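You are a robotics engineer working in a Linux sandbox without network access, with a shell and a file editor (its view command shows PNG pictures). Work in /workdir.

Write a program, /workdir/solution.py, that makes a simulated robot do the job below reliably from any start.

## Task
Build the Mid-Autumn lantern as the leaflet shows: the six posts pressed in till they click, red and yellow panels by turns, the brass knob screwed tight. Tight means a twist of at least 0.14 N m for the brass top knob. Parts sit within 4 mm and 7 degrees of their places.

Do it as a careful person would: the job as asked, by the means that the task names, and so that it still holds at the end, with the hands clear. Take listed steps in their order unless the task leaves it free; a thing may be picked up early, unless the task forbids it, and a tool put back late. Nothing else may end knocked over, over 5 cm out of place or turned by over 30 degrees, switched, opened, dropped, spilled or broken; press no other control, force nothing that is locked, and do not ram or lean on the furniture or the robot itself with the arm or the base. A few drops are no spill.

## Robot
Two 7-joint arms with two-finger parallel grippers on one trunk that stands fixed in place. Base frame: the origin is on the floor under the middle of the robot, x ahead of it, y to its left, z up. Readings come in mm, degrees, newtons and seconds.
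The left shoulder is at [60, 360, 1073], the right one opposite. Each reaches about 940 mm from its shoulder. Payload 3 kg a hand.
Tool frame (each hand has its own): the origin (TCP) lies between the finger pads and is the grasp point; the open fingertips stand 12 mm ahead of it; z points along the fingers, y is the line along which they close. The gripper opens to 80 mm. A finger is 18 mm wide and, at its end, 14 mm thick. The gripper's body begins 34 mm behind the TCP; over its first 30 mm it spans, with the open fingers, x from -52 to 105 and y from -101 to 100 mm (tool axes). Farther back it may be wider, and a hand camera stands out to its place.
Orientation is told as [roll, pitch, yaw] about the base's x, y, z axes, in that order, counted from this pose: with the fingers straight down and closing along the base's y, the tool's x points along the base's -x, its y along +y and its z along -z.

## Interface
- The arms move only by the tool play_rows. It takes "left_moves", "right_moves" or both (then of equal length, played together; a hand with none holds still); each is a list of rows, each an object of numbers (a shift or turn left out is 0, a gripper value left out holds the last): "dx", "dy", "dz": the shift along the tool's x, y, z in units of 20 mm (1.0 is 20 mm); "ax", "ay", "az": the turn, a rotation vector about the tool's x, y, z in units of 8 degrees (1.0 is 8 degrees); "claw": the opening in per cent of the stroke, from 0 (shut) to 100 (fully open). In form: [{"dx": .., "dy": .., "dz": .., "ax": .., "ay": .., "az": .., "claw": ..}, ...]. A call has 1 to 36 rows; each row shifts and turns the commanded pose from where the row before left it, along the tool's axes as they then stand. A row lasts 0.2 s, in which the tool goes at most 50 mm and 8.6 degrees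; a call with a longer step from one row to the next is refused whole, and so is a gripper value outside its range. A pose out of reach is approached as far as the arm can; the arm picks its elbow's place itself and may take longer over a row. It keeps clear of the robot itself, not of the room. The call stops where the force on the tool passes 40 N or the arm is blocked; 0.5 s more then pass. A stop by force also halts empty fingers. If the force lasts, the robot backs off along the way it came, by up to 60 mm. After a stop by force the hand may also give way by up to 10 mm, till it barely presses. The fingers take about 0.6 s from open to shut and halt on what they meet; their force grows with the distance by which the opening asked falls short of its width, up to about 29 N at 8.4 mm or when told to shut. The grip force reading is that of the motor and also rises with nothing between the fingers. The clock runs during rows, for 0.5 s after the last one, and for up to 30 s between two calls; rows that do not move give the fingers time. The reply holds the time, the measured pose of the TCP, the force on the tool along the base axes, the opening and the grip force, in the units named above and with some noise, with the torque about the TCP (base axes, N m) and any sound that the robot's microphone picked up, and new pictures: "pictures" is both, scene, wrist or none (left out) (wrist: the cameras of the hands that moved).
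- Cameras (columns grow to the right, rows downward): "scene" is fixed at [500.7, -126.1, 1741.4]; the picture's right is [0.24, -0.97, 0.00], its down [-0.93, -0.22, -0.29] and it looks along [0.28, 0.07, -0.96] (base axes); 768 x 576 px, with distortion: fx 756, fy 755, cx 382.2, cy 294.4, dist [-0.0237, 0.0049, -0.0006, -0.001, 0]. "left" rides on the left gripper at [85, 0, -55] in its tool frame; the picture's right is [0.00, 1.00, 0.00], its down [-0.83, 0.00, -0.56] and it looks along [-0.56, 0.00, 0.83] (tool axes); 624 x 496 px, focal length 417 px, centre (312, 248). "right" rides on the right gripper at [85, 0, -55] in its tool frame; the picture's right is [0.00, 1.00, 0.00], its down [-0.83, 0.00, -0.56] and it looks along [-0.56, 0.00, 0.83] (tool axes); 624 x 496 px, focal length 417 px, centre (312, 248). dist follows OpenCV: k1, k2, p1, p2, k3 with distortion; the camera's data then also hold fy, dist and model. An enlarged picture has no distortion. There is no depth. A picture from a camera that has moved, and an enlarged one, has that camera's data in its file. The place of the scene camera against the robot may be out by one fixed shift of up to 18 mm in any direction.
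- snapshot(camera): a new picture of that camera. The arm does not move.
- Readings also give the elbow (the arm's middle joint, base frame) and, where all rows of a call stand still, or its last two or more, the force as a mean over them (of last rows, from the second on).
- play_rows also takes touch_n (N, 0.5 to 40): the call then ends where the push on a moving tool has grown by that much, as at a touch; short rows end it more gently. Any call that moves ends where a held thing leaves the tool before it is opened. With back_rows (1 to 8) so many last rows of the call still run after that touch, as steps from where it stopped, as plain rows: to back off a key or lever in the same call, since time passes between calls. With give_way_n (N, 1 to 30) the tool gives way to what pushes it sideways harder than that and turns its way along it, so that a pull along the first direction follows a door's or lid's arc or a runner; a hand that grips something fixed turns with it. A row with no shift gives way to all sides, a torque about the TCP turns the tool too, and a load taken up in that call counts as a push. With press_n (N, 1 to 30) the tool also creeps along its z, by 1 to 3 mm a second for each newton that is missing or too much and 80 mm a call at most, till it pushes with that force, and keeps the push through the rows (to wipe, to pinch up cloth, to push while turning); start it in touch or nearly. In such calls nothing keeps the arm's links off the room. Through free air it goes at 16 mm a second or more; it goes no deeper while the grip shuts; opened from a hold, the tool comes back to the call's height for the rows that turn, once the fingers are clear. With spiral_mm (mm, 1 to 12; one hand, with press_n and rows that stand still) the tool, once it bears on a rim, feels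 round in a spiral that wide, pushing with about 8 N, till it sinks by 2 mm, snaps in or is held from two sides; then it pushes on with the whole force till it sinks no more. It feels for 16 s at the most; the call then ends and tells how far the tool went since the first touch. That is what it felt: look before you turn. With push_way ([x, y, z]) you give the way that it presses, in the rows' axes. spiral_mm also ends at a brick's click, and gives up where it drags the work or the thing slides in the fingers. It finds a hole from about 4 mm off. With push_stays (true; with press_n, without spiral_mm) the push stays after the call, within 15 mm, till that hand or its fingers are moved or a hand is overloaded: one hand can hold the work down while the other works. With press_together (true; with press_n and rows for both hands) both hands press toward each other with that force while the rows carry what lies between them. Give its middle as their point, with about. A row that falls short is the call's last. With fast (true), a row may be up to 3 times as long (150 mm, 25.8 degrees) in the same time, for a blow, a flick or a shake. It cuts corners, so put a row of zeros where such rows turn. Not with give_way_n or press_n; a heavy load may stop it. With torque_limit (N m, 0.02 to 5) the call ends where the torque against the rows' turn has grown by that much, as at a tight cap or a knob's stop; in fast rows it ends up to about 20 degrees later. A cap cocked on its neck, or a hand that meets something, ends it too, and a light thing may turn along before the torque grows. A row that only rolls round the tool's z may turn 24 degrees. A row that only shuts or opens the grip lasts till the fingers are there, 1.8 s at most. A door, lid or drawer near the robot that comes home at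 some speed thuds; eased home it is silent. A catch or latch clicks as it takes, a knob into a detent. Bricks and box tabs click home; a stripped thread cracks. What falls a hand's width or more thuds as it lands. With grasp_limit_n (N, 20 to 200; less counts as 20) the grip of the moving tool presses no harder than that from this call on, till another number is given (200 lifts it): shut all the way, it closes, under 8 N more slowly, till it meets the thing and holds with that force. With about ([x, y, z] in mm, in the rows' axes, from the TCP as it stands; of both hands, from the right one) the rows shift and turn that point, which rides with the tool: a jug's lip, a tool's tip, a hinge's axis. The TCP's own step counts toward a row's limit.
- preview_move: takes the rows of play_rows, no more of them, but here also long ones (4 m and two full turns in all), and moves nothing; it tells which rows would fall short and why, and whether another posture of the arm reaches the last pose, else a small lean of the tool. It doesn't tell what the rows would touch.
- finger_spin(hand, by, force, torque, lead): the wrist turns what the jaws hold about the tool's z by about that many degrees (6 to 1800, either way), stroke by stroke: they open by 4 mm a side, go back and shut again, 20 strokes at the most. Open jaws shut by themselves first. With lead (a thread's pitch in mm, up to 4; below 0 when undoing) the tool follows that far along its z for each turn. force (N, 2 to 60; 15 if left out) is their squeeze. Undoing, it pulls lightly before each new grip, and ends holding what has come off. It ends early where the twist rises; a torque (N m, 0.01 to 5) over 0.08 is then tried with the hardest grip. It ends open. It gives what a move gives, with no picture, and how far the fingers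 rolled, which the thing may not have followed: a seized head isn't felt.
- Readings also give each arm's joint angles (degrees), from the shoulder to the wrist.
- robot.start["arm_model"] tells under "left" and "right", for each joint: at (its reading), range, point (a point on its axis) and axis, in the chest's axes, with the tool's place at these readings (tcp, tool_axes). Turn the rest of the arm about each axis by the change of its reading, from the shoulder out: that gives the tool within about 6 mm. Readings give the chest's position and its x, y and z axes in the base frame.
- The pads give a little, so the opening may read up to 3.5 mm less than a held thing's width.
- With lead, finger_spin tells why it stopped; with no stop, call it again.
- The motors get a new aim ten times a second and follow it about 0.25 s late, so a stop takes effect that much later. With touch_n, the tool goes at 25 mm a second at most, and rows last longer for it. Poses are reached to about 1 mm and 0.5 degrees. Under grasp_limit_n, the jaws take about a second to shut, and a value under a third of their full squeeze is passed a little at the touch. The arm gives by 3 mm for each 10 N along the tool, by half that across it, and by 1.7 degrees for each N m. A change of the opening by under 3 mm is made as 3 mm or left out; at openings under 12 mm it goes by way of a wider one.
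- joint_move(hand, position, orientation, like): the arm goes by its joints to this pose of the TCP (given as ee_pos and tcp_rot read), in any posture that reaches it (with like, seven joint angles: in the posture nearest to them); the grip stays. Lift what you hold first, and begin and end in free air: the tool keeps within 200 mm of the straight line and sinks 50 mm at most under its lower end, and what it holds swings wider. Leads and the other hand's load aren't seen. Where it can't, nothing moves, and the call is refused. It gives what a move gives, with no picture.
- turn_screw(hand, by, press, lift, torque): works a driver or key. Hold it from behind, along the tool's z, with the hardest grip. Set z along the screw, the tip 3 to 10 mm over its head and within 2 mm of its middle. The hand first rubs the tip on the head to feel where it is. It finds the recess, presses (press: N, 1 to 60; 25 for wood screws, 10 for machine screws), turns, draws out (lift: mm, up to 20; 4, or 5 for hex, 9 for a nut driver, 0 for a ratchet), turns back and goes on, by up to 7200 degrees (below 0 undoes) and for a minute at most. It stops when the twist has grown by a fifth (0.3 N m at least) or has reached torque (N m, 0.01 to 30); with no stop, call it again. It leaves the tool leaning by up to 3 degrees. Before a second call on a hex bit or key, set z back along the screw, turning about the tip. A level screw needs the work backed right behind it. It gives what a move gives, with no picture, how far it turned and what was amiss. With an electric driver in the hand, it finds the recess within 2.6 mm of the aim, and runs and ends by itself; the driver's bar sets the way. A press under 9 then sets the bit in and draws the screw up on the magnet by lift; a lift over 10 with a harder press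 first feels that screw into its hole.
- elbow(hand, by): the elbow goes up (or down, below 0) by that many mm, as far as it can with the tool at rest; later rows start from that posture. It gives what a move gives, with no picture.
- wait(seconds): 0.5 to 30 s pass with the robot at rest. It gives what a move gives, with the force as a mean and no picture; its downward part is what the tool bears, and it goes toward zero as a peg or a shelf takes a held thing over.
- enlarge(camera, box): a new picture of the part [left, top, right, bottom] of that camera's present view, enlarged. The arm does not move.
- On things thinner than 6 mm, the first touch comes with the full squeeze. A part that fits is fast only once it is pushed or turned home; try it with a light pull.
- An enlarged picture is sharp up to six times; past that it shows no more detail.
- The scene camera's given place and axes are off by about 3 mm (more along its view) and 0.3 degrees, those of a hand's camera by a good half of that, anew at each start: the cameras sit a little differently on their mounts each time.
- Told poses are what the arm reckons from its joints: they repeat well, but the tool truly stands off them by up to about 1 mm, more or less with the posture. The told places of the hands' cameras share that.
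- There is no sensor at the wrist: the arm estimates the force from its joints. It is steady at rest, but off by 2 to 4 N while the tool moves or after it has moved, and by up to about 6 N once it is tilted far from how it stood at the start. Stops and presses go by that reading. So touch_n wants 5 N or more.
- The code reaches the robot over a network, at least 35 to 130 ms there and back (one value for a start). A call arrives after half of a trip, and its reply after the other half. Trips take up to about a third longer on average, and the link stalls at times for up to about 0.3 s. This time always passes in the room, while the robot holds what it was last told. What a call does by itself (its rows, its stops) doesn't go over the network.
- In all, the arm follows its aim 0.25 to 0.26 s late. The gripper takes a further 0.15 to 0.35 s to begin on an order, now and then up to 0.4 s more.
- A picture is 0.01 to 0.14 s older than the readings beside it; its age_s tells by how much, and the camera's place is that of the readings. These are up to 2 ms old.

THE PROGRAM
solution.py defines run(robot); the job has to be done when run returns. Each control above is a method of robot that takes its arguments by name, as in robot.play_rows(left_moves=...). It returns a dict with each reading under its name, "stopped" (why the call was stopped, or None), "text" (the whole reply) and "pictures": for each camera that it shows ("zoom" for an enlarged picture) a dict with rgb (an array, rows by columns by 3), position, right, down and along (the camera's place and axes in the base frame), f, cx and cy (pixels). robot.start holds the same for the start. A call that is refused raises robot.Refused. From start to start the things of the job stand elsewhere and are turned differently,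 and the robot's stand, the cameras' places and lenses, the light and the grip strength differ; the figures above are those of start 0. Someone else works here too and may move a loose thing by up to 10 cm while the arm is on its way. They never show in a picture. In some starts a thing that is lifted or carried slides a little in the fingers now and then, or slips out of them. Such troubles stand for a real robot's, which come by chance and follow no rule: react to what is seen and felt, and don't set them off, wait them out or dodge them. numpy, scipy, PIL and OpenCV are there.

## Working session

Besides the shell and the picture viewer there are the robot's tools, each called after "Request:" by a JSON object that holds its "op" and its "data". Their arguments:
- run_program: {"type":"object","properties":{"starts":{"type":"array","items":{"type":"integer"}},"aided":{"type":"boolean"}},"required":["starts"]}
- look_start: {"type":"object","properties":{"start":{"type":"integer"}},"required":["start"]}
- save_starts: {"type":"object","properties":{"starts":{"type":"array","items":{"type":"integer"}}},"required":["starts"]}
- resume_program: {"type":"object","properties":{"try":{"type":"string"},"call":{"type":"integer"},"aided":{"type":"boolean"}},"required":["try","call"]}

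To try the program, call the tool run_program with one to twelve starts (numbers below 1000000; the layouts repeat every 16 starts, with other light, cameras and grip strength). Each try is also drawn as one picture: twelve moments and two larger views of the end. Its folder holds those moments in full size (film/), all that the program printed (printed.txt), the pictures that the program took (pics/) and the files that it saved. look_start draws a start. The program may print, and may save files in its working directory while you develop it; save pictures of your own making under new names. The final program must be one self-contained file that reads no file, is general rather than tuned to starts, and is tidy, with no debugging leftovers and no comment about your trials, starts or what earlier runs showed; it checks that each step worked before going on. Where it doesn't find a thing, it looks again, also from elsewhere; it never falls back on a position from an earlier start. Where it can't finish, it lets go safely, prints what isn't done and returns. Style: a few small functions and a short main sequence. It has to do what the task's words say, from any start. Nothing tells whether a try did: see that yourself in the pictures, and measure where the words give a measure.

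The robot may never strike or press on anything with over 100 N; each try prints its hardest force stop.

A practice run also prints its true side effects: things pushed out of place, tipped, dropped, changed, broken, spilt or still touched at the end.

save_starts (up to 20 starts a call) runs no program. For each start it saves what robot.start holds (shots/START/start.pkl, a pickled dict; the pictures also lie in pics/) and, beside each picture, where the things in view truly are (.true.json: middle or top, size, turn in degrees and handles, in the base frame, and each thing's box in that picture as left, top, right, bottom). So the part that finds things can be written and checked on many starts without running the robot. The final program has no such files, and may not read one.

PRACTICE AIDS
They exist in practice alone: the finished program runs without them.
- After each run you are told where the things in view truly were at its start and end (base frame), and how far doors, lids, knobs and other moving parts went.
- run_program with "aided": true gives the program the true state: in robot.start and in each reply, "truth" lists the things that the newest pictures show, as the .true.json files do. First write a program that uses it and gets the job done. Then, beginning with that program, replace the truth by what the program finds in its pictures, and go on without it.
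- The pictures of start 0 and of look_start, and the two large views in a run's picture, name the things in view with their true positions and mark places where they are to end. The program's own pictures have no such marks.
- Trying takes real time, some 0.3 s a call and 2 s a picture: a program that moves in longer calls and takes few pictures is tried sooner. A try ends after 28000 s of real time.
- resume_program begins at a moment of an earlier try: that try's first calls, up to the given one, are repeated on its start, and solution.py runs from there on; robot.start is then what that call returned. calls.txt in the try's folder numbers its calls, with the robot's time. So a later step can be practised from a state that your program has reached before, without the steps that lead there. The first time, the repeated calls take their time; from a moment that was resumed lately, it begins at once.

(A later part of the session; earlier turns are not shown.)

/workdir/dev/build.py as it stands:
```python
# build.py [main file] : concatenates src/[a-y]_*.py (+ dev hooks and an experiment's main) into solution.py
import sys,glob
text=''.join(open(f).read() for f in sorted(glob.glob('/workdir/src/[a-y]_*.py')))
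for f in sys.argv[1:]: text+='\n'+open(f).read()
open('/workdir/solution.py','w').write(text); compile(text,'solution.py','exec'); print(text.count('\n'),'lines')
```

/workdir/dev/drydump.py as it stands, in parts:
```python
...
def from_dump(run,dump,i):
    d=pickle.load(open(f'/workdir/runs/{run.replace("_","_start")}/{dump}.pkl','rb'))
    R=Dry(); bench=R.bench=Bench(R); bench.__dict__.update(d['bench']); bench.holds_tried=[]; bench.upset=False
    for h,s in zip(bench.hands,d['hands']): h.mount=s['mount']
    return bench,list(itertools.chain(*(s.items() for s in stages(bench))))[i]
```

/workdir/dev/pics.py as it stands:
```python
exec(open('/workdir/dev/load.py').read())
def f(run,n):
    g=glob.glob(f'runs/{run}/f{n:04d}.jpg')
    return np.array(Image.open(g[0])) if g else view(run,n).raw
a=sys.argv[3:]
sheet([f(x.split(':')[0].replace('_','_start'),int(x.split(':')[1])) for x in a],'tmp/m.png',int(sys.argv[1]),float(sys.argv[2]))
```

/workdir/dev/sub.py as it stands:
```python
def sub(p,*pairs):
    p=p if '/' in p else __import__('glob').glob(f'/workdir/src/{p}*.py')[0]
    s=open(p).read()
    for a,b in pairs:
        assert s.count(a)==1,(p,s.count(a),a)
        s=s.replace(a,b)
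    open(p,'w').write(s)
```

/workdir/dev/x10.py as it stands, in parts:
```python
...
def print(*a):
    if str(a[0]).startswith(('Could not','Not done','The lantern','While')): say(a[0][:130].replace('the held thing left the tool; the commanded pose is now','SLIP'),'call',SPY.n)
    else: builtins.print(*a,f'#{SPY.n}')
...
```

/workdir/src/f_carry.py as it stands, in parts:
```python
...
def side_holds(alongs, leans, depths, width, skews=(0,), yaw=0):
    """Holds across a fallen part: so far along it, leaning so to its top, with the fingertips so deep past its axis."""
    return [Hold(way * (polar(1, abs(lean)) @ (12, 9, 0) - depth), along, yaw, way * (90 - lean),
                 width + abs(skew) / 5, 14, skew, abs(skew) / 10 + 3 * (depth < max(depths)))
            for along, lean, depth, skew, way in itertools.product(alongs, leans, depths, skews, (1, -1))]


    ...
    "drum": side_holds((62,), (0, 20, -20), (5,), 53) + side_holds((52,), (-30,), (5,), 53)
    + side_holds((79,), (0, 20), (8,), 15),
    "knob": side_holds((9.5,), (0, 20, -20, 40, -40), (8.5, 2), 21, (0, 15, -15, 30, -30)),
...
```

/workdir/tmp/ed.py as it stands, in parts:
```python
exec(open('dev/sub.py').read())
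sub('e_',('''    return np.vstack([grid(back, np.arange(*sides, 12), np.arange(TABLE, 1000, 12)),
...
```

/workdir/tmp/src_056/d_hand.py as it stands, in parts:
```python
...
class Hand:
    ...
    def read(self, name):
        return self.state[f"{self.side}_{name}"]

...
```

View /workdir/tmp/m.png

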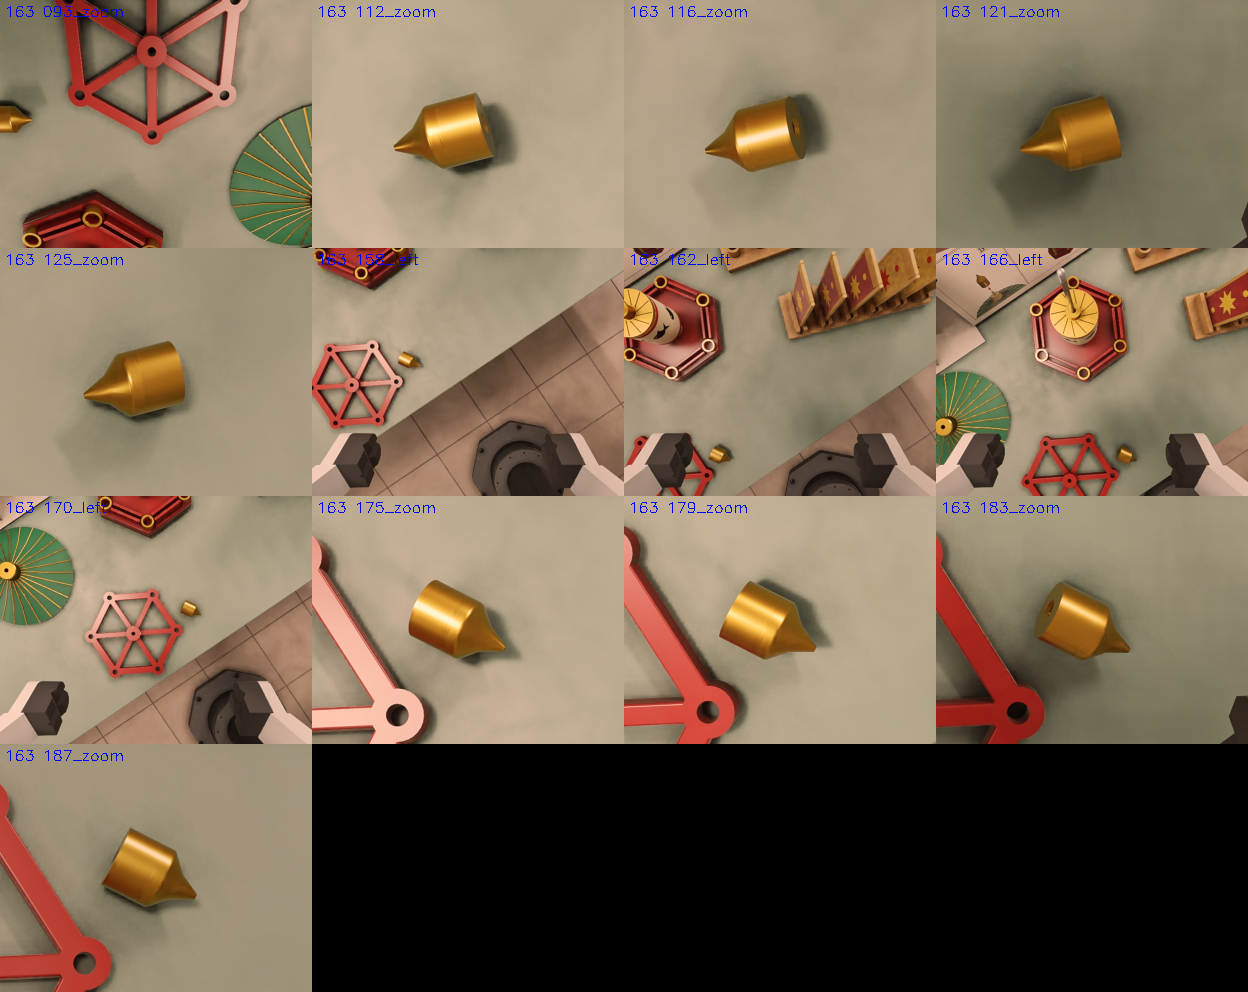

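```bash
cd /workdir && python dev/build.py dev/hooks.py src/z_main.py dev/x10.py && cat dev/x10.py dev/hooks.py | head -120
```

```text
1723 lines

def save(bench,i):
    try: dump(bench,f's{i}')
    except Exception as e: print('save failed',repr(e))
import contextlib,sys,traceback,builtins
OUT=sys.stdout; FIRST=0; LAST=99; START=None; ONLY=None
def say(*a): builtins.print(*a); builtins.print(*a,file=OUT)
def print(*a):
    if str(a[0]).startswith(('Could not','Not done','The lantern','While')): say(a[0][:130].replace('the held thing left the tool; the commanded pose is now','SLIP'),'call',SPY.n)
    else: builtins.print(*a,f'#{SPY.n}')
_persist,_recover,_run,_Bench=persist,recover,run,Bench
def recover(bench): save(bench,f't{SPY.n}'); _recover(bench); save(bench,f'r{SPY.n}')
def before(bench,i): pass
def persist(bench,title,*a):
    i=list(itertools.chain(*stages(bench))).index(title)
    if not FIRST<=i<=LAST or ONLY and i not in ONLY: return True
    print('==',i,title,'call',SPY.n,'t',max(h.state['time'] for h in bench.hands)); save(bench,i); before(bench,i)
    return _persist(bench,title,*a)
def job(bench):
    globals()['Bench']=lambda robot: bench
    with open('full.txt','w',buffering=1) as f, contextlib.redirect_stdout(f):
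        try: _run(SPY)
        except Exception: say(traceback.format_exc()[-600:])
def run(robot): job(restore(robot,pickle.loads(START)) if START else Bench(Spy(robot)))
import pickle, time
from PIL import Image
np.set_printoptions(precision=2, suppress=True, linewidth=200, legacy='1.25')
class Spy:
    """dev only: numbers the calls, logs them, keeps the pictures"""
    def __init__(s, robot, first=0): s.r, s.start, s.Refused, s.n = robot, robot.start, robot.Refused, first; s.drop=None; s.log=open('log.txt','w'); globals()['SPY']=s
    def __getattr__(s, name):
        def call(**k):
            t=time.time(); cut=False
            if s.drop is not None and name=='play_rows':   # practice only: let the part fall at a chosen row
                key=next(a for a in k if 'moves' in a); rows=k[key]
                if len(rows)>8 and s.armed():
                    w=s.last[key[:-6]+'_gripper_width']; i=min(s.drop,len(rows)-1)
                    k[key]=[dict(x) for x in rows[:i+3]]+[{'claw':0},{},{}]; k[key][i]['claw']=(w+4)/.8; cut=True; s.drop=None
            r = getattr(s.r, name)(**k); s.n += 1
            if cut: r['stopped']='the held thing left the tool (practice drop)'
            h = 'left' if 'left_moves' in k or 'left' in (k.get('hand'), k.get('camera')) else 'right'
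            opts = {a: b for a, b in k.items() if 'moves' not in a}
            if name in ('snapshot','enlarge'):
                for p in r['pictures'].values(): p['n']=s.n
                line=str([a for a in r if a not in('pictures','text')])+str(r.get(h+'_ee_pos',''))
            elif name=='preview_move': line=r['text'][:150].replace('\n',' ')
            else: line = f"t{r['time']} {r[h+'_ee_pos']} {r[h+'_tcp_rot']} F{r[h+'_wrist_force']} w{r[h+'_gripper_width']} g{r[h+'_gripper_force']} q{r[h+'_joint angles']} {(r['stopped'] or '')[:110]} {r.get('heard','')}"
            if r.get('truth') and name in ('snapshot','enlarge'):
                with open('truth.txt','a') as f: f.write(f"{s.n} {r['truth']}\n")
            s.log.write(f"{s.n} {h[0]} {name} {len(k.get(h+'_moves',[]))} {opts} {line} [{time.time()-t:.1f}s]\n"); s.log.flush(); s.last=r if 'time' in r else s.__dict__.get('last')
            return r
        return call
_View = View
class View(_View):
    def __init__(s, picture, white, mount):
        super().__init__(picture, white, mount); s.raw = picture['rgb']; s.n = picture.get('n',0)
        pickle.dump((dict(picture, rgb=cv2.imencode('.png',picture['rgb'])[1]), white, mount.copy()), open(f'v{s.n:04d}.pkl', 'wb'))
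_fit = fit
def fit(views, model, at, *a, **k):
    out, agree = _fit(views, model, at, *a, **k)
    for v in views:
        im = v.raw.copy(); px, _, sc = outline(v, model, out)
        for u in px[sc > 0]: cv2.circle(im, tuple(int(c) for c in np.clip(u,-99,9999) * 16), 20, (0, 255, 255), -1, cv2.LINE_AA, 4)
        cv2.putText(im, f'{v.n} {agree:.2f}', (5, 490), 0, 0.8, (255, 255, 255), 2)
        Image.fromarray(im).save(f'f{v.n:04d}.jpg', quality=88)
    SPY.log.write(f'   fit {[v.n for v in views]} {out[:3,3]} rpy{Rotation.from_matrix(out[:3,:3]).as_euler("xyz",degrees=True)} moved{out[:3,3]-at[:3,3]} agree {agree:.2f}\n')
    return out, agree
def dump(bench, name='bench'):
    d={k:v for k,v in bench.__dict__.items() if k not in('left','right','hands')}
    d['holds_tried']=[tuple(h) for h in d['holds_tried']]
    hands=[{k:v for k,v in h.__dict__.items() if k not in('robot','state')} for h in bench.hands]
    for h in hands:
        if h['last_pick']: r,c=h['last_pick']; h['last_pick']=(tuple(r.hold),*r[2:]),c
    pickle.dump(dict(n=SPY.n, bench=d, hands=hands), open(name+'.pkl','wb'))
def restore(robot, d):
    bench = Bench(Spy(robot, d['n'])); bench.__dict__.update(d['bench'])
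    for h, s in zip(bench.hands, d['hands']): h.__dict__.update(s)
    bench.holds_tried=[Hold(*h) for h in bench.holds_tried]
    for h in bench.hands:
        if h.last_pick: (hold,*r),c=h.last_pick; h.last_pick=Plan(h,Hold(*hold),*r),c
    return bench
```

Request:
{"op": "run_program", "data": {"starts": [163]}}

```text
start 163: the program ran to its end; ended at 290 s after 138 calls; force stops 0; side effects: none; picture: runs/058_start163/film.png
truly, at the start (base frame, mm): lantern base middle [817.0, -45.0, 822.0], turned -87.0 degrees; red silk panel middle [727.0, -219.0, 790.0], turned -19.0 degrees; yellow silk panel middle [690.0, -325.0, 790.0], turned -19.0 degrees; red silk panel middle [715.0, -253.0, 790.0], turned -19.0 degrees; shadow drum middle [672.0, 384.0, 759.0], turned 96.0 degrees; yellow silk panel middle [678.0, -361.0, 790.0], turned -19.0 degrees; red silk panel middle [703.0, -289.0, 790.0], turned -19.0 degrees; yellow silk panel middle [665.0, -399.0, 790.0], turned -19.0 degrees; green lantern roof middle [805.0, 195.0, 741.0], turned -90.0 degrees; electric candle middle [596.0, 238.0, 762.0], turned -6.0 degrees; six-sided top frame middle [640.0, 90.0, 727.0], turned -80.0 degrees; bamboo post middle [863.0, -194.0, 797.0], turned -14.0 degrees; bamboo post middle [853.0, -235.0, 797.0], turned -14.0 degrees; bamboo post middle [842.0, -275.0, 797.0], turned -14.0 degrees; bamboo post middle [832.0, -316.0, 797.0], turned -14.0 degrees; bamboo post middle [822.0, -357.0, 797.0], turned -14.0 degrees
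truly, at the end (base frame, mm): lantern base middle [817.0, -44.0, 822.0], turned -87.0 degrees; red silk panel middle [727.0, -219.0, 790.0], turned -19.0 degrees; yellow silk panel middle [690.0, -325.0, 790.0], turned -19.0 degrees; red silk panel middle [715.0, -253.0, 790.0], turned -19.0 degrees; shadow drum middle [757.0, 442.0, 757.0], turned 135.0 degrees; yellow silk panel middle [678.0, -361.0, 790.0], turned -19.0 degrees; red silk panel middle [703.0, -289.0, 790.0], turned -19.0 degrees; yellow silk panel middle [665.0, -399.0, 790.0], turned -19.0 degrees; green lantern roof middle [805.0, 195.0, 741.0], turned -90.0 degrees; electric candle middle [817.0, -45.0, 778.0], turned -123.0 degrees; six-sided top frame middle [640.0, 90.0, 727.0], turned -80.0 degrees; bamboo post middle [863.0, -194.0, 797.0], turned -14.0 degrees; bamboo post middle [853.0, -235.0, 797.0], turned -14.0 degrees; bamboo post middle [842.0, -275.0, 797.0], turned -14.0 degrees; bamboo post middle [832.0, -316.0, 797.0], turned -14.0 degrees; bamboo post middle [822.0, -357.0, 797.0], turned -14.0 degrees
Could not put on the drum: the left arm did not get there: stopped in row 4 (left hand): the held thing left the tool; the command call 56
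Could not put on the drum: there is no way to carry the drum. call 107
Could not put on the drum: there is no way to carry the drum. call 121
Could not put on the drum: there is no way to carry the drum. call 136
Not done: put on the drum, bring the base within reach, check the right camera, press in post 1, press in post 2, press in post 3, call 138
```

```bash
cd /workdir && grep -v "^ *measured" runs/058_start163/full.txt | cut -c1-200 | tail -25; sh dev/lg.sh 058_163 49 58; cat src/c_parts.py
```

```text
   again base 0.94 0.95 [817.16 -42.71] 1 #73
   again frame 0.99 1.0 [637.5   87.02] 4 #73
   again panel rack 0.83 0.84 [ 693.8 -306.4] 2 #73
   again post rack 0.93 0.93 [ 835.5 -292.6] 3 #73
   again roof 0.9 0.89 [807.6 194.9] 1 #73
      postures [0.3, 0.33, 0.67] #89
   hunted drum 0.67 [748.95 445.77 766.07] tilt 34 #89
      postures [0.37, 0.29, 0.73] #107
   located drum 0.73 [755.55 443.02 759.64] tilt 146 heading -18 #107
Could not put on the drum: there is no way to carry the drum. call 107
   again base 0.95 0.96 [817.16 -45.81] 2 #121
   again drum 0.74 0.79 [750.62 453.79] 16 #121
   again frame 0.99 1.0 [640.6   85.72] 4 #121
   again panel rack 0.79 0.8 [ 692.5 -305.7] 1 #121
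   again post rack 0.94 0.95 [ 838.  -292.6] 1 #121
   again roof 0.91 0.91 [808.8 194.3] 2 #121
Could not put on the drum: there is no way to carry the drum. call 121
   again base 0.94 0.95 [817.06 -44.61] 1 #136
   again drum 0.77 0.79 [750.62 448.19] 15 #136
   again frame 1.0 1.0 [640.    85.12] 5 #136
   again panel rack 0.82 0.83 [ 693.1 -306.4] 2 #136
   again post rack 0.94 0.94 [ 838.7 -292.6] 0 #136
   again roof 0.91 0.92 [807.5 194.3] 1 #136
Could not put on the drum: there is no way to carry the drum. call 136
Not done: put on the drum, bring the base within reach, check the right camera, press in post 1, press in post 2, press in post 3, call 138
49 l 14 t88 [673 378 956] [0.0 44 149] F[0.9 0.3 -1.8] w35 g0.0 q[-73 40 63 131 -46 -1.4 -190]  
50 l enlarge 0 {'camera': 'left' 'box': [225 294 399 433]} ['stopped' '3.57 times; it has an f cx and cy of its own']
51 l 3 t90 [674 378 956] [0.0 44 149] F[0.9 0.3 -1.8] w35 g0.1 q[-73 40 63 131 -46 -1.4 -190]  
52 l 7 {'touch_n': 12} t96 [673 383 836] [0.0 44 149] F[0.3 1.3 0.0] w35 g0.0 q[-51 46 36 126 -48 -16 -191]  
53 l 4 {'touch_n': 6} t98 [673 383 805] [0.0 44 149] F[0.1 0.5 -0.4] w35 g0.1 q[-47 49 31 124 -47 -19 -192]  
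54 l 3 {'grasp_limit_n': 200} t100 [673 383 805] [0.0 44 149] F[0.2 0.5 -0.4] w13 g27 q[-47 49 31 124 -47 -19 -192]  
55 l 4 t101 [673 383 830] [0.0 44 149] F[0.1 1.9 -1.7] w13 g28 q[-50 47 35 125 -49 -17 -190]  
56 l 20 t102 [673 383 950] [-0.1 44 149] F[-0.1 1.1 -0.7] w0.0 g20 q[-74 42 62 130 -53 -0.4 -185] stopped in row 4 (left hand): the held thing left the tool; the commanded pose is now the me
57 l 3 t104 [674 383 950] [-0.1 44 149] F[0.0 0.6 -1.2] w3.9 g0.0 q[-74 42 62 130 -53 -0.4 -185]  
58 l 3 t105 [673 383 964] [-0.1 44 149] F[0.3 1.1 -1.7] w3.9 g0.0 q[-76 42 66 130 -53 1.8 -185]  

# ---------------------------------------------------------------- what the parts look like

POST_SEATS = np.arange(-2.5, 3) * 42
PANEL_SEATS = np.arange(-2.5, 3) * 38

# name: (period of its yaw, [(colour, weight, points)]); a weight below 0 means "not this colour".
# The first mark holds at any yaw.
MARKS = {
    "base": (60, [("red", 1, np.vstack([ring(20, 17, 3), ring(42, 17)])),
                  ("brass", 1, np.vstack([ring(8, 0, 6) + c for c in ring(68, 29, 6)])),
                  ("red", -1, np.vstack([ring(100, 8, 6), ring(86, 8, 6, 30)]))]),
    "frame": (60, [("red", 0.3, ring(8, 14, 6)),
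                   ("red", 2, np.vstack([ring(r, 7, 6) for r in (25, 45, 60)] + [ring(59, 7, 6, 30)])),
                   ("bare", 1, np.vstack([ring(38, 4, 6, 30), ring(76, 4, 6, 30)]))]),
    "roof": (1, [("green", 2, np.vstack([ring(73, 5, 17), ring(50, 16, 17)])),
                 ("brass", 0.5, ring(8, 42, 6)), ("green", -1, ring(86, 3, 17))]),
    "drum": (1, [("brass", 1.5, np.vstack([ring(13, 67, 7), ring(23, 67, 11)])),
                 ("brass", -1, ring(33, 67)), ("bare", -0.5, ring(18, 5, 6)), ("bare", 0.5, ring(42, 0))]),
    "candle": (1, [("white", 1, np.vstack([ring(6, 84, 6), ring(15, 14, 7)])),
                   ("gold", 1, grid(0, 0, (30, 38, 46, 54))), ("gold", -1, ring(16, 14)),
                   ("bare", -1, ring(15, 14)), ("bare", 1, ring(28, 7))]),
    "knob": (1, [("gold", 1, np.vstack([ring(0, 11, 1), ring(6, 11, 6)])), ("bare", 1, ring(25, 8, 16))]),
    "post rack": (180, [("gold", 0.5, ring(16, 12, 6)),
                        ("gold", 1, grid((0, -17, 17), np.arange(-3, 4) * 40, 12)),
                        ("gold", 2, grid(0, POST_SEATS, (60, 90, 115, 128))),
                        ("gold", -2, grid(0, np.arange(-3, 4) * 42, (100, 125))),
                        ("gold", -1, grid((-30, 30), np.arange(-3, 4) * 45, 6))]),
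    "panel rack": (180, [("bare", -0.5, ring(25, 12, 8)),
                         ("gold", 2, grid((-31, 31), np.arange(-3, 4) * 36, 12)),
                         ("bare", -1, grid((-20, 20), PANEL_SEATS, (60, 100))),
                         ("gold", 1, grid((-20, 0, 20), PANEL_SEATS, 121)),
                         ("bare", 1, grid((-41, 41), np.arange(-3, 4) * 36, 6)),
                         ("bare", 1, grid((-25, 0, 25), (-121, 121), 6))]),
}

# Tones: weights of red, green and blue.
LIGHT, DARK, WARM, RED, GREEN, STEEL = np.array(
    [(0.4, 0.4, 0.2), (-0.4, -0.4, -0.2), (1.5, 0, -1.5), (1.5, -1.5, 0), (0, 1, 0), (0.5, -1.5, 1.5)])


def turned(model, at):
    rows = model.copy()
    rows[:, :3] = apply(at, model[:, :3])
    rows[:, 3:6], rows[:, 10:] = model[:, 3:6] @ at[:3, :3].T, model[:, 10:] @ at[:3, :3].T
    return rows


def six(model):
    return np.vstack([turned(model, place(yaw=angle)) for angle in SIXTHS])


def joint(x):
    """The dark line across a panel's top bar."""
    return np.vstack([line((x - 0.3, -1.3, 115.5), (x - 0.3, 1.3, 115.5), LIGHT, 6),
                      line((x + 0.3, 1.3, 115.5), (x + 0.3, -1.3, 115.5), LIGHT, 6)])


EDGES = {
    "base": six(circle(9.3, 29, GREEN, 20, (68, 0, 0))),
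    "frame": np.vstack([six(np.vstack([circle(4, 8, -RED - LIGHT, 12, (68, 0, 0)),
                                       line((62, 20.5, 8), (48.8, 43.4, 8), RED, 8)])),
                        circle(3.2, 14, DARK, 24)]),
    "roof": np.vstack([circle(79, 3, -RED, 53), circle(3.2, 42, DARK, 20)]),
    "drum": np.vstack([circle(27, 67, LIGHT, 40), circle(3.05, 79, DARK)]),
    "candle": np.vstack([circle(9, 84, LIGHT), circle(3.05, 84, DARK), circle(19, 14, LIGHT, side=1)]),
    "rod": np.vstack([rod(2.5, 197, 203, STEEL, 8), circle(2.2, 203.5, STEEL, 24, side=-1)]),
    "knob": np.vstack([circle(11, 18, WARM), circle(11, 0.3, WARM, 24, side=1), circle(1, 32, LIGHT, 12)]),
    "held knob": np.vstack([circle(11, 0.3, WARM + DARK, 48, side=1), circle(1, 32, WARM, 12, side=-1)]
                           + [rod(radius, z, z + 0.1, WARM, 1) for radius, z in ((4.1, 26), (3.1, 28), (2.1, 30))]),
    "post": np.vstack([rod(6, 25, 116, WARM, 16), rod(3.4, 122, 126, WARM, 3)] + [
        circle(6, node + edge, LIGHT * edge, 24, side=1) for node in (41, 83) for edge in (-0.8, 0.8)]),
    "panel": np.vstack([line((-22, -2, 115), (22, -2, 115), LIGHT, 8), line((22, 2, 115), (-22, 2, 115), LIGHT, 8),
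                        joint(-20), joint(20)]),
    "held panel": np.vstack([line((-23.5, -2, 2), (-23.5, -2, 112), GREEN, 16),
                             line((-23.5, 2, 112), (-23.5, 2, 2), GREEN, 16),
                             line((-24, 1.3, 0.5), (-24, -1.3, 0.5), GREEN, 10), joint(-20)]),
}

# ---------------------------------------------------------------- the room that the parts take

def tube(radius, low, high):
    count = max(4, int(radius * 1.3))
    return np.vstack([ring(radius, z, count) for z in np.linspace(low, high, 2 + int((high - low) / 5))])


def box(low, high, step=7):
    return grid(*(np.linspace(a, b, 2 + int((b - a) / step)) if a < b else a for a, b in zip(low, high)))


def slab(x, y, low, high):
    return box((-x, -y, low), (x, y, high))


BULK = {
    "rod": tube(2.5, 17, 204),
    "base": np.vstack([tube(77, 5, 29), ring(83, 17, 6), ring(45, 17, 30)]),
    "candle": np.vstack([tube(19, 0, 14), tube(9, 14, 84)]),
    "drum": np.vstack([tube(27, 0, 67), ring(17, 67, 20), tube(8, 67, 79)]),
    "frame": np.vstack([ring(77, 8, 6), ring(66, 8, 60), tube(11, 14, 14)] + [ring(r, 8, 6) for r in range(16, 75, 5)]),
    "roof": np.vstack([ring(r, 3 + (79 - r) * 0.42, int(r * 1.2)) for r in range(79, 15, -7)] + [tube(13, 29, 42)]),
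    "knob": np.vstack([tube(11, 0, 19), tube(3, 24, 32)]),
    "post": np.vstack([tube(6, 0, 120), tube(3.4, 123, 126), ring(1.2, 131, 4)]),
    "panel": slab(24, 2, 0, 116),
    "post rack": np.vstack([slab(22, 127, 5.5, 12)] + [ring(10, 28, 8) + (0, y, 0) for y in POST_SEATS]),
    "panel rack": np.vstack([slab(35, 114, 5.5, 12), slab(28, 105, 32, 32)]),
}

SLENDER = "post", "panel"  # these stand only in a socket; once fallen, they are passed from hand to hand

# How a fallen part lies, seen from the table under its middle.
LYING = {"candle": place(42, 0, 20, pitch=-98), "drum": place(40, 0, 26.5, pitch=-90),
         "knob": place(10, 0, 11, pitch=-90), "post": place(65, 0, 6, pitch=-90), "panel": place(0, 58, 2, roll=90)}

# The turns after which a part looks the same.
ROUND = np.array([place(yaw=yaw) for yaw in range(0, 360, 15)])
TURNS = {"base": [place()], "frame": ROUND[::4],
         "panel": [turn @ end for turn in ROUND[::12] for end in (place(), place(z=116, pitch=180))]}


def kind(name):
    return name.rstrip("0123456789 ")


def bulk(name, at):
    return apply(at, BULK[kind(name)])
```

```bash
cd /workdir && cat src/c_shapes.py; ls runs/058_start163 | tr '\n' ' '
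```

```text
# ---------------------------------------------------------------- finding a part that lies any way round

def dots(*points, facing=(0, 0, 0)):
    return edges(np.vstack(points), 0, 0, facing=facing)


def band(radius, z, count=12):
    return circle(radius, z, 0, count, side=1)


def rim(radius, z, way, count=12):
    """A circle that shows from above (way 1) or from below (way -1)."""
    return edges(ring(radius, z, count), ring(1, 0, count, 90), 0, facing=(0, 0, way))


def faces(model):
    """The same on both faces of a panel."""
    model[:, 10:] = 0, 1, 0
    return np.vstack([model, turned(model, place(yaw=180))])


def panel_shape(silk):
    return [("red", silk, faces(dots(grid((-16, 16), 1, (17, 32, 48, 68, 84, 99)), grid(0, 1, (17, 37, 79, 99))))),
            ("red", -silk, faces(dots(grid((-5, 5), 1, (53, 63)), grid(0, 1, (27, 58, 89))))),
            ("gold", 0.5, dots(grid((-18, 0, 18), 0, (6, 110)))),
            ("edge", 2, faces(np.vstack([line((x, 2, 4), (x, 2, 112), 0, 7) for x in (-24, 24)]
                                        + [line((-20, 2, z), (20, 2, z), 0, 4) for z in (0, 116)])))]


# name: [(colour or "edge", weight, edges)]
SHAPES = {
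    "candle": [("brass", 1, dots(grid(0, 0, (35, 50, 65, 78)))), ("gold", -0.5, dots(ring(13, 7, 6))),
               ("edge", 2, rod(9, 28, 81, 0, 7)), ("edge", 1, rod(19, 3, 11, 0, 2)),
               ("edge", 2, np.vstack([band(19, 0), band(19, 14), band(9, 84, 8)]))],
    "drum": [("red", 1, np.vstack([band(27, 2.5), band(27, 59.5)])),
             ("brass", 1, np.vstack([band(27, 65), dots(ring(18, 67, 6), facing=(0, 0, 1))])),
             ("edge", 2, rod(27, 3, 64, 0, 7)), ("edge", 2, np.vstack([band(27, 0), band(27, 67)]))],
    "knob": [("gold", 2, dots(ring(9.5, 1.5, 6), ring(9.5, 17, 6, 30), grid(0, 0, (24, 26, 28, 30)))),
             ("gold", -2, np.vstack([rod(14, 0, 30, 0, 3), edges([(0, 0, 9)] * 10, ring(1, 0, 10), 0, 16)])),
             ("edge", 2, rod(11, 2, 16, 0, 4)),
             ("edge", 2, np.vstack([band(11, 0), rim(11, 18, 1), rim(11, 0, -1), rim(2.4, 0.5, -1, 6)])),
             ("edge", 0.5, np.vstack([rod(4, 26, 26.1, 0, 1), rod(2.5, 29, 29.1, 0, 1)]))],
    "post": [("gold", 2, dots(grid(0, 0, np.linspace(3, 126, 9)))), ("edge", 3, rod(6, 4, 116, 0, 10)),
             ("gold", -0.5, rod(9, 10, 110, 0, 5)),
             ("gold", -0.5, np.vstack([rod(5, 127, 131, 0, 2), rod(2, -7, -4, 0, 2)])),
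             ("edge", 0.5, rod(3.4, 123, 126, 0, 2)),
             ("edge", 1, np.vstack([band(6, z, 8) for z in (0, 40, 84, 120)]))],
    "base": [("red", 1, dots(ring(45, 17))), ("brass", 1, six(dots(ring(8, 29, 3) + (68, 0, 0)))),
             ("edge", 2, six(np.vstack([circle(9.3, 29, 0, 4, (68, 0, 0)), line((72, 19, 17), (52, 54, 17), 0, 2)])))],
    "frame": [("red", 2, dots(ring(20, 7, 6), ring(40, 7, 6), ring(60, 7, 6), ring(59, 7, 6, 30))),
              ("red", -1, dots(ring(38, 4, 6, 30), ring(76, 4, 6, 30))),
              ("edge", 2, six(line((60, 24, 8), (51, 40, 8), 0, 2)))],
    "roof": [("green", 2, dots(np.vstack([ring(73, 5, 11), ring(50, 16, 7)]))), ("brass", 1, dots(ring(8, 42, 4))),
             ("edge", 2, circle(79, 3, 0, 17)), ("edge", 1, circle(13, 42, 0, 8))],
    **{f"panel {i}": panel_shape(1 if i < 3 else -1) for i in range(6)},
}


class Scene:
    """A view in which to look for a thing, with the depth of the known things that may hide it."""

    def __init__(self, view, cloud):
        self.view, self.fields = view, {}
        pixels, depth = view.pixels(cloud), (cloud - view.eye) @ view.axes[2]
        shown = view.shows(pixels) & (depth > 50)
        self.depth = np.full(view.size[::-1], 1e4, "f4")
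        np.minimum.at(self.depth, tuple(pixels[shown, ::-1].round().astype(int).T), depth[shown])
        self.depth = cv2.erode(self.depth, np.ones([int(view.f / 48)] * 2))
        down, across = (np.indices(self.depth.shape) - view.centre[::-1, None, None]) / view.f
        self.depth[(down > 0.27) & (abs(across) > 0.36)] = 0

    def edge_field(self, blur):
        """For each pixel a complex number: its size tells how clear an edge is, its angle is twice the normal's."""
        if blur not in self.fields:
            width = blur * self.view.f / 350
            smooth = cv2.GaussianBlur(np.log(self.view.rgb), (0, 0), width)
            field = ((np.gradient(smooth, axis=1) + 1j * np.gradient(smooth, axis=0)) ** 2).sum(2) * (1 + width ** 2)
            self.fields[blur] = field / (np.sqrt(abs(field)) + 0.05) ** 2
        return self.fields[blur]

    def match(self, colour, model, at, blur):
        pixels, normals, scale = outline(self.view, model, at)
        u, v = np.moveaxis(np.clip(pixels + 0.5, 0, self.view.size - 1).astype(int), -1, 0)
        if colour == "edge":
            found = (self.edge_field(blur)[v, u] * (normals @ (1, -1j)) ** 2).real
        else:
            found = self.view.colours[colour][v, u]
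        return np.where(scale * (self.depth[v, u] + 15) > self.view.f, found, np.nan)


def resemblance(scenes, shape, at, blur):
    """For each of the places: how well the shape matches the scenes there."""
    score = 0
    for colour, weight, model in shape:
        found = np.hstack([scene.match(colour, model, at, blur) for scene in scenes])
        least = len(model) * (0.8 if model[:, 10:].any() else 2)
        score += weighed(found, weight, least)
    return score / sum(abs(weight) for _, weight, _ in shape)


def anneal(scenes, name, known, tried, posture, freedom):
    """Varies the best of the tried places less and less. Gives how well the best one matches, and the thing's place."""
    chance = np.random.default_rng(0)
    shape = [(*mark, turned(model, posture)) for *mark, model in SHAPES.get(name) or SHAPES[kind(name)]]
    body = apply(posture, chance.choice(BULK[kind(name)], 40) * grid((1, 0.5), (1, 0.5), [1] * 10))
    for spread in np.geomspace(8, 0.3, 12):
        blur = 3.5 if spread > 4 else 2 if spread > 1.5 else 0.7
        scores = np.hstack([resemblance(scenes, shape, tried[i:i + 2000], blur) for i in range(0, len(tried), 2000)])
        keep = np.argsort(-scores)[:3000]
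        points = body @ tried[keep, :3, :3].swapaxes(1, 2) + tried[keep, None, :3, 3]
        inside = known.query(points, distance_upper_bound=5)[0] < 3.5
        inside |= (points[..., 2] < TABLE - 2) | (points[..., 0] > TABLE_BACK)
        aloft, inverted = np.maximum(tried[keep, 2, 3] - TABLE - 80, 0) / 1200, tried[keep, 2, 2] < 0
        scores = scores[keep] - 0.5 * inside.mean(1) - (aloft if kind(name) in LYING else inverted)
        best = tried[keep[np.argsort(-scores)[:int((15 + 35 * freedom[0]) * spread)]]]
        shifts, turns = chance.normal(size=(2, 30 * len(best), 3)) * chance.random((2, 30 * len(best), 1)) * spread
        changes = places(shifts * (1, 1, 2), Rotation.from_rotvec(turns * freedom * 1.5 / norm(body, axis=1).max()))
        changes[::7] = changes[::7] @ place(yaw=180, roll=180 * freedom[0])
        tried = np.vstack([best, np.repeat(best, 30, 0) @ changes])
    return scores.max() - 0.03 * freedom[0], best[0] @ posture


def unexplained(views, area, known):
    """The points over the area at which all views show something other than the table and the known things."""
    spots = grid(np.arange(*area[0], 5), np.arange(*area[1], 5), np.arange(TABLE + 3, TABLE + 210, 5))
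    bare = np.array([view.colour("bare", spots) for view in views])
    apart = known.query(spots, distance_upper_bound=9)[0] > 5
    return spots[(np.nansum(1 - bare, 0) > 1.5) & (np.nansum(bare, 0) < 0.5) & apart]


def hunt(views, name, guess, reach, cloud):
    """Tries a thing standing, lying and aslant within reach of a guess. Gives its place and how well it matches."""
    chance, scenes, known = np.random.default_rng(0), [Scene(view, cloud) for view in views], KDTree(cloud)
    spots = unexplained(views, around(bulk(name, guess).mean(0), reach), known) if len(views) > 1 else NOWHERE
    if not len(spots):
        return guess, 0
    middle = place(z=-BULK[kind(name)][:, 2].max() / 2)
    postures = [middle]
    if kind(name) in LYING:
        postures.append(place(*-LYING[kind(name)][:3, 3]) @ LYING[kind(name)] @ middle)
    if name == "knob":  # it also comes to rest on its cone
        postures.append(place(pitch=-125.5) @ middle)
    level = places(chance.choice(spots, 30000), Rotation.from_rotvec(chance.random((30000, 3)) * (0, 0, 2 * np.pi)))
    aslant = places(chance.choice(spots, 100000), Rotation.random(100000, chance))
    aslant[0] = guess @ inv(middle)
    found = [anneal(scenes, name, known, level, posture, (0, 0, 1)) for posture in postures]
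    found.append(anneal(scenes, name, known, aslant, middle, (1, 1, 1)))
    print("      postures", [round(score, 2) for score, _ in found])
    score, at = max(found, key=lambda pair: pair[0])
    if abs(wrap(tilt(at), 180)) < 5:
        at = place(*at[:3, 3], heading(at[:, 0]), roll=180 * (tilt(at) > 90))
    height = min(at[2, 3], *bulk(name, at)[:, 2]) - TABLE
    return place(z=-height * (height < 5)) @ at, score
calls.txt f0016.jpg f0018.jpg f0020.jpg f0022.jpg f0026.jpg f0034.jpg f0035.jpg f0045.jpg f0046.jpg f0050.jpg film film.png full.txt log.txt pics printed.txt s0.pkl s1.pkl s2.pkl s3.pkl solution.py sr107.pkl sr121.pkl sr136.pkl st107.pkl st121.pkl st56.pkl v0004.pkl v0007.pkl v0011.pkl v0014.pkl v0016.pkl v0018.pkl v0020.pkl v0022.pkl v0026.pkl v0034.pkl v0035.pkl v0045.pkl v0046.pkl v0050.pkl v0063.pkl v0066.pkl v0070.pkl v0073.pkl v0077.pkl v0081.pkl v0085.pkl v0089.pkl v0095.pkl v0099.pkl v0103.pkl v0107.pkl v0111.pkl v0114.pkl v0118.pkl v0121.pkl v0126.pkl v0129.pkl v0133.pkl v0136.pkl 
```

```bash
cd /workdir && python dev/pics.py 3 0.66 058_163:73 058_163:77 058_163:95 058_163:99 058_163:103 058_163:107; cat dev/drydump.py
```

```text
# load a dump of a real run into the dry robot
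import sys; A=sys.argv[1:]; sys.argv=sys.argv[:1]; exec(open('/workdir/dev/dryfall.py').read())
def from_dump(run,dump,i):
    d=pickle.load(open(f'/workdir/runs/{run.replace("_","_start")}/{dump}.pkl','rb'))
    R=Dry(); bench=R.bench=Bench(R); bench.__dict__.update(d['bench']); bench.holds_tried=[]; bench.upset=False
    for h,s in zip(bench.hands,d['hands']): h.mount=s['mount']
    return bench,list(itertools.chain(*(s.items() for s in stages(bench))))[i]
```

View /workdir/tmp/m.png

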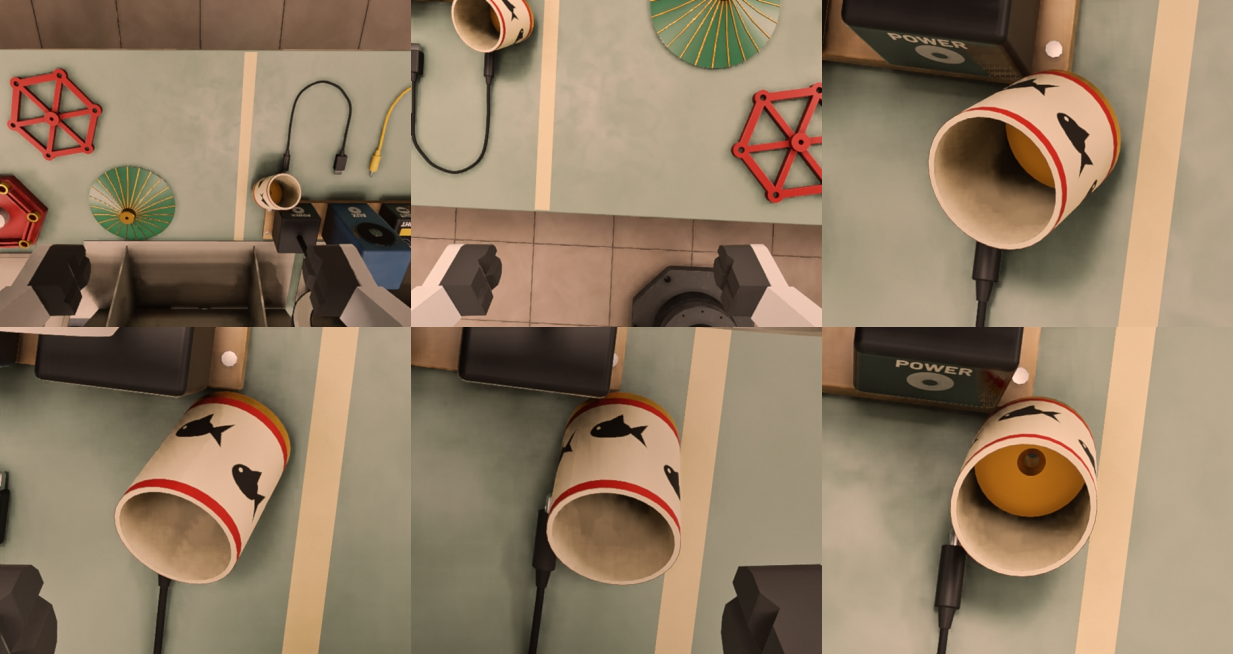

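```bash
cd /workdir && cat dev/resume.py; python - <<'E'
exec(open('dev/sub.py').read())
sub('f_c',("""    + side_holds((79,), (0, 20), (8,), 15),""","""    + side_holds((12,), (-30, -45), (6,), 53) + side_holds((79,), (0, 20), (8,), 15),"""))
E
cat > tmp/d2.py <<'E'
exec(open('/workdir/dev/drydump.py').read())
verbose=True
for run,d in (('058_163','sr107'),('056_7','sr202')):
    bench,(label,step)=from_dump(run,d,3); print(run,do(bench,label,*step))
E
python tmp/d2.py | cut -c1-220
```

```text
# resume.py run_start:dump:FIRST:LAST ... [extra .py files] : builds a dev solution that goes on from the matching dump; prints the call numbers
import sys,pickle,glob,subprocess
import numpy as np
exec(open('/workdir/src/a_geometry.py').read()); states=[]
for arg in [a for a in sys.argv[1:] if ':' in a]:
    key,name,first,last=arg.split(':'); run,start=key.split('_'); path=glob.glob(f'/workdir/runs/{run}_*{start}*/{name}.pkl')[0]; d=pickle.load(open(path,'rb')); b=d['bench']
    if 'unsure' not in b:
        b['unsure']={'knob'}
        for k,v in b['lost'].items(): b['things'][k]=None,v
        b['lost']={k.replace('lying ','') for k in b['lost']}; b['holds_tried']=[]; b['upset']=name[1] in 'tl'
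        if 'lying knob' in b['things']: c,at=b['things'].pop('lying knob'); b['things']['knob']=c,at@place(-9.5,0,11,pitch=90)
        lp=b.pop('last_pick')
        for h in d['hands']:
            h['pose']=np.r_[h['pose'],0]; h['last_pick']=None
            if lp and lp[0][0]==h['side']: (s,hold,p,q),c=lp; h['last_pick']=(hold[:6],111,np.r_[p,0],np.r_[q,0]),c
    states.append((np.r_[d['hands'][0]['pose'][:3],d['hands'][1]['pose'][:3]].tolist(),pickle.dumps(d),int(first),int(last))); print('resume',path.split('/')[3],'call',d['n'])
open('/workdir/tmp/state.py','w').write(f'''STATES={states!r}
def run(robot):
    global FIRST,LAST
    _,d,FIRST,LAST=min(STATES,key=lambda s:norm(np.r_[robot.start['left_ee_pos'],robot.start['right_ee_pos']]-s[0])); job(restore(robot,pickle.loads(d)))
''')
subprocess.run(['python','dev/build.py','dev/hooks.py','src/z_main.py','dev/x10.py','tmp/state.py',*[a for a in sys.argv[1:] if ':' not in a]])
put on the drum
    plan drum left [  8.85  12.     0.   135.    53.    14.     0.     0.  ] [-10.9, 6.7] [738.47 439.27 780.01  96.92 -39.47 -46.05] [634.   244.25 755.35  60.    45.     0.  ]
    low (161>634,244)
    plan drum left [ 0 84  0 55 15 20  0  0] [1.3, 2.4] [598.   181.89 746.5   60.   -35.     0.  ] [ 817.76  -43.91  846.   -192.32   55.      0.  ]
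058_163 ('', 'drL135 (161>634,244) drL55', '', 5)
put on the drum
    plan drum left [  8.85  12.     0.   135.    53.    14.     0.     0.  ] [-2.3, 6.7] [723.11 394.57 783.28  60.64 -27.5  -32.08] [634.   194.25 755.35  60.    45.     0.  ]
    low (85>634,194)
    plan drum left [ 0 84  0 55 15 20  0  0] [1.5, 2.1] [598.   131.89 746.5   60.   -35.     0.  ] [ 820.36  -94.62  846.   -219.54   55.      0.  ]
056_7 ('', 'drL135 (85>634,194) drL55', '', 7)
```

```bash
cd /workdir && python dev/resume.py 058_163:sr107:3:3 056_start7:sr202:3:3 2>&1 | tail -3; ls -d runs/056*
```

```text
1728 lines
resume 058_start163 call 107
resume 056_start7 call 202
runs/056_start1
runs/056_start11
runs/056_start160
runs/056_start2
runs/056_start3
runs/056_start4
runs/056_start5
runs/056_start6
runs/056_start7
runs/056_start9
```

Request:
{"op": "resume_program", "data": {"try": "058_start163", "call": 107}}

```text
start 163: the program ran to its end; ended at 482 s after 101 calls; force stops 0; side effects: none; picture: runs/059_start163/film.png
truly, at the start (base frame, mm): lantern base middle [817.0, -45.0, 822.0], turned -87.0 degrees; red silk panel middle [727.0, -219.0, 790.0], turned -19.0 degrees; yellow silk panel middle [690.0, -325.0, 790.0], turned -19.0 degrees; red silk panel middle [715.0, -253.0, 790.0], turned -19.0 degrees; shadow drum middle [672.0, 384.0, 759.0], turned 96.0 degrees; yellow silk panel middle [678.0, -361.0, 790.0], turned -19.0 degrees; red silk panel middle [703.0, -289.0, 790.0], turned -19.0 degrees; yellow silk panel middle [665.0, -399.0, 790.0], turned -19.0 degrees; green lantern roof middle [805.0, 195.0, 741.0], turned -90.0 degrees; electric candle middle [596.0, 238.0, 762.0], turned -6.0 degrees; six-sided top frame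 middle [640.0, 90.0, 727.0], turned -80.0 degrees; bamboo post middle [863.0, -194.0, 797.0], turned -14.0 degrees; bamboo post middle [853.0, -235.0, 797.0], turned -14.0 degrees; bamboo post middle [842.0, -275.0, 797.0], turned -14.0 degrees; bamboo post middle [832.0, -316.0, 797.0], turned -14.0 degrees; bamboo post middle [822.0, -357.0, 797.0], turned -14.0 degrees
truly, at the end (base frame, mm): lantern base middle [817.0, -44.0, 822.0], turned -87.0 degrees; red silk panel middle [727.0, -219.0, 790.0], turned -19.0 degrees; yellow silk panel middle [690.0, -325.0, 790.0], turned -19.0 degrees; red silk panel middle [715.0, -253.0, 790.0], turned -19.0 degrees; shadow drum middle [816.0, -44.0, 797.0], turned -14.0 degrees; yellow silk panel middle [678.0, -361.0, 790.0], turned -19.0 degrees; red silk panel middle [703.0, -289.0, 790.0], turned -19.0 degrees; yellow silk panel middle [665.0, -399.0, 790.0], turned -19.0 degrees; green lantern roof middle [805.0, 195.0, 741.0], turned -90.0 degrees; electric candle middle [816.0, -44.0, 778.0], turned -123.0 degrees; six-sided top frame middle [640.0, 90.0, 727.0], turned -80.0 degrees; bamboo post middle [863.0, -194.0, 797.0], turned -14.0 degrees; bamboo post middle [853.0, -235.0, 797.0], turned -14.0 degrees; bamboo post middle [842.0, -275.0, 797.0], turned -14.0 degrees; bamboo post middle [832.0, -316.0, 797.0], turned -14.0 degrees; bamboo post middle [822.0, -357.0, 797.0], turned -14.0 degrees
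The lantern is built. call 208
```

Request:
{"op": "resume_program", "data": {"try": "056_start7", "call": 202}}

```text
start 7: the program ran to its end; ended at 668 s after 103 calls; force stops 0; side effects: none; picture: runs/060_start7/film.png
truly, at the start (base frame, mm): lantern base middle [822.0, -95.0, 822.0], turned -85.0 degrees; red silk panel middle [667.0, -301.0, 790.0], turned 17.0 degrees; yellow silk panel middle [699.0, -408.0, 790.0], turned 17.0 degrees; red silk panel middle [677.0, -335.0, 790.0], turned 17.0 degrees; shadow drum middle [718.0, 284.0, 759.0], turned 148.0 degrees; yellow silk panel middle [710.0, -445.0, 790.0], turned 17.0 degrees; red silk panel middle [688.0, -372.0, 790.0], turned 17.0 degrees; yellow silk panel middle [721.0, -483.0, 790.0], turned 17.0 degrees; green lantern roof middle [805.0, 145.0, 741.0], turned -90.0 degrees; electric candle middle [586.0, 184.0, 762.0], turned 128.0 degrees; six-sided top frame middle [631.0, 47.0, 727.0], turned -86.0 degrees; bamboo post middle [841.0, -221.0, 797.0], turned 0.0 degrees; bamboo post middle [842.0, -263.0, 797.0], turned 0.0 degrees; bamboo post middle [842.0, -305.0, 797.0], turned 0.0 degrees; bamboo post middle [842.0, -347.0, 797.0], turned 0.0 degrees; bamboo post middle [843.0, -389.0, 797.0], turned 0.0 degrees
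truly, at the end (base frame, mm): lantern base middle [821.0, -95.0, 822.0], turned -85.0 degrees; red silk panel middle [667.0, -301.0, 790.0], turned 17.0 degrees; yellow silk panel middle [699.0, -408.0, 790.0], turned 17.0 degrees; red silk panel middle [677.0, -335.0, 790.0], turned 17.0 degrees; shadow drum middle [820.0, -95.0, 797.0], turned 173.0 degrees; yellow silk panel middle [710.0, -445.0, 790.0], turned 17.0 degrees; red silk panel middle [688.0, -372.0, 790.0], turned 17.0 degrees; yellow silk panel middle [721.0, -483.0, 790.0], turned 17.0 degrees; green lantern roof middle [805.0, 145.0, 741.0], turned -90.0 degrees; electric candle middle [820.0, -94.0, 778.0], turned -163.0 degrees; six-sided top frame middle [631.0, 47.0, 727.0], turned -86.0 degrees; bamboo post middle [841.0, -221.0, 797.0], turned 0.0 degrees; bamboo post middle [842.0, -263.0, 797.0], turned 0.0 degrees; bamboo post middle [842.0, -305.0, 797.0], turned 0.0 degrees; bamboo post middle [842.0, -347.0, 797.0], turned 0.0 degrees; bamboo post middle [843.0, -389.0, 797.0], turned 0.0 degrees
The lantern is built. call 305
```

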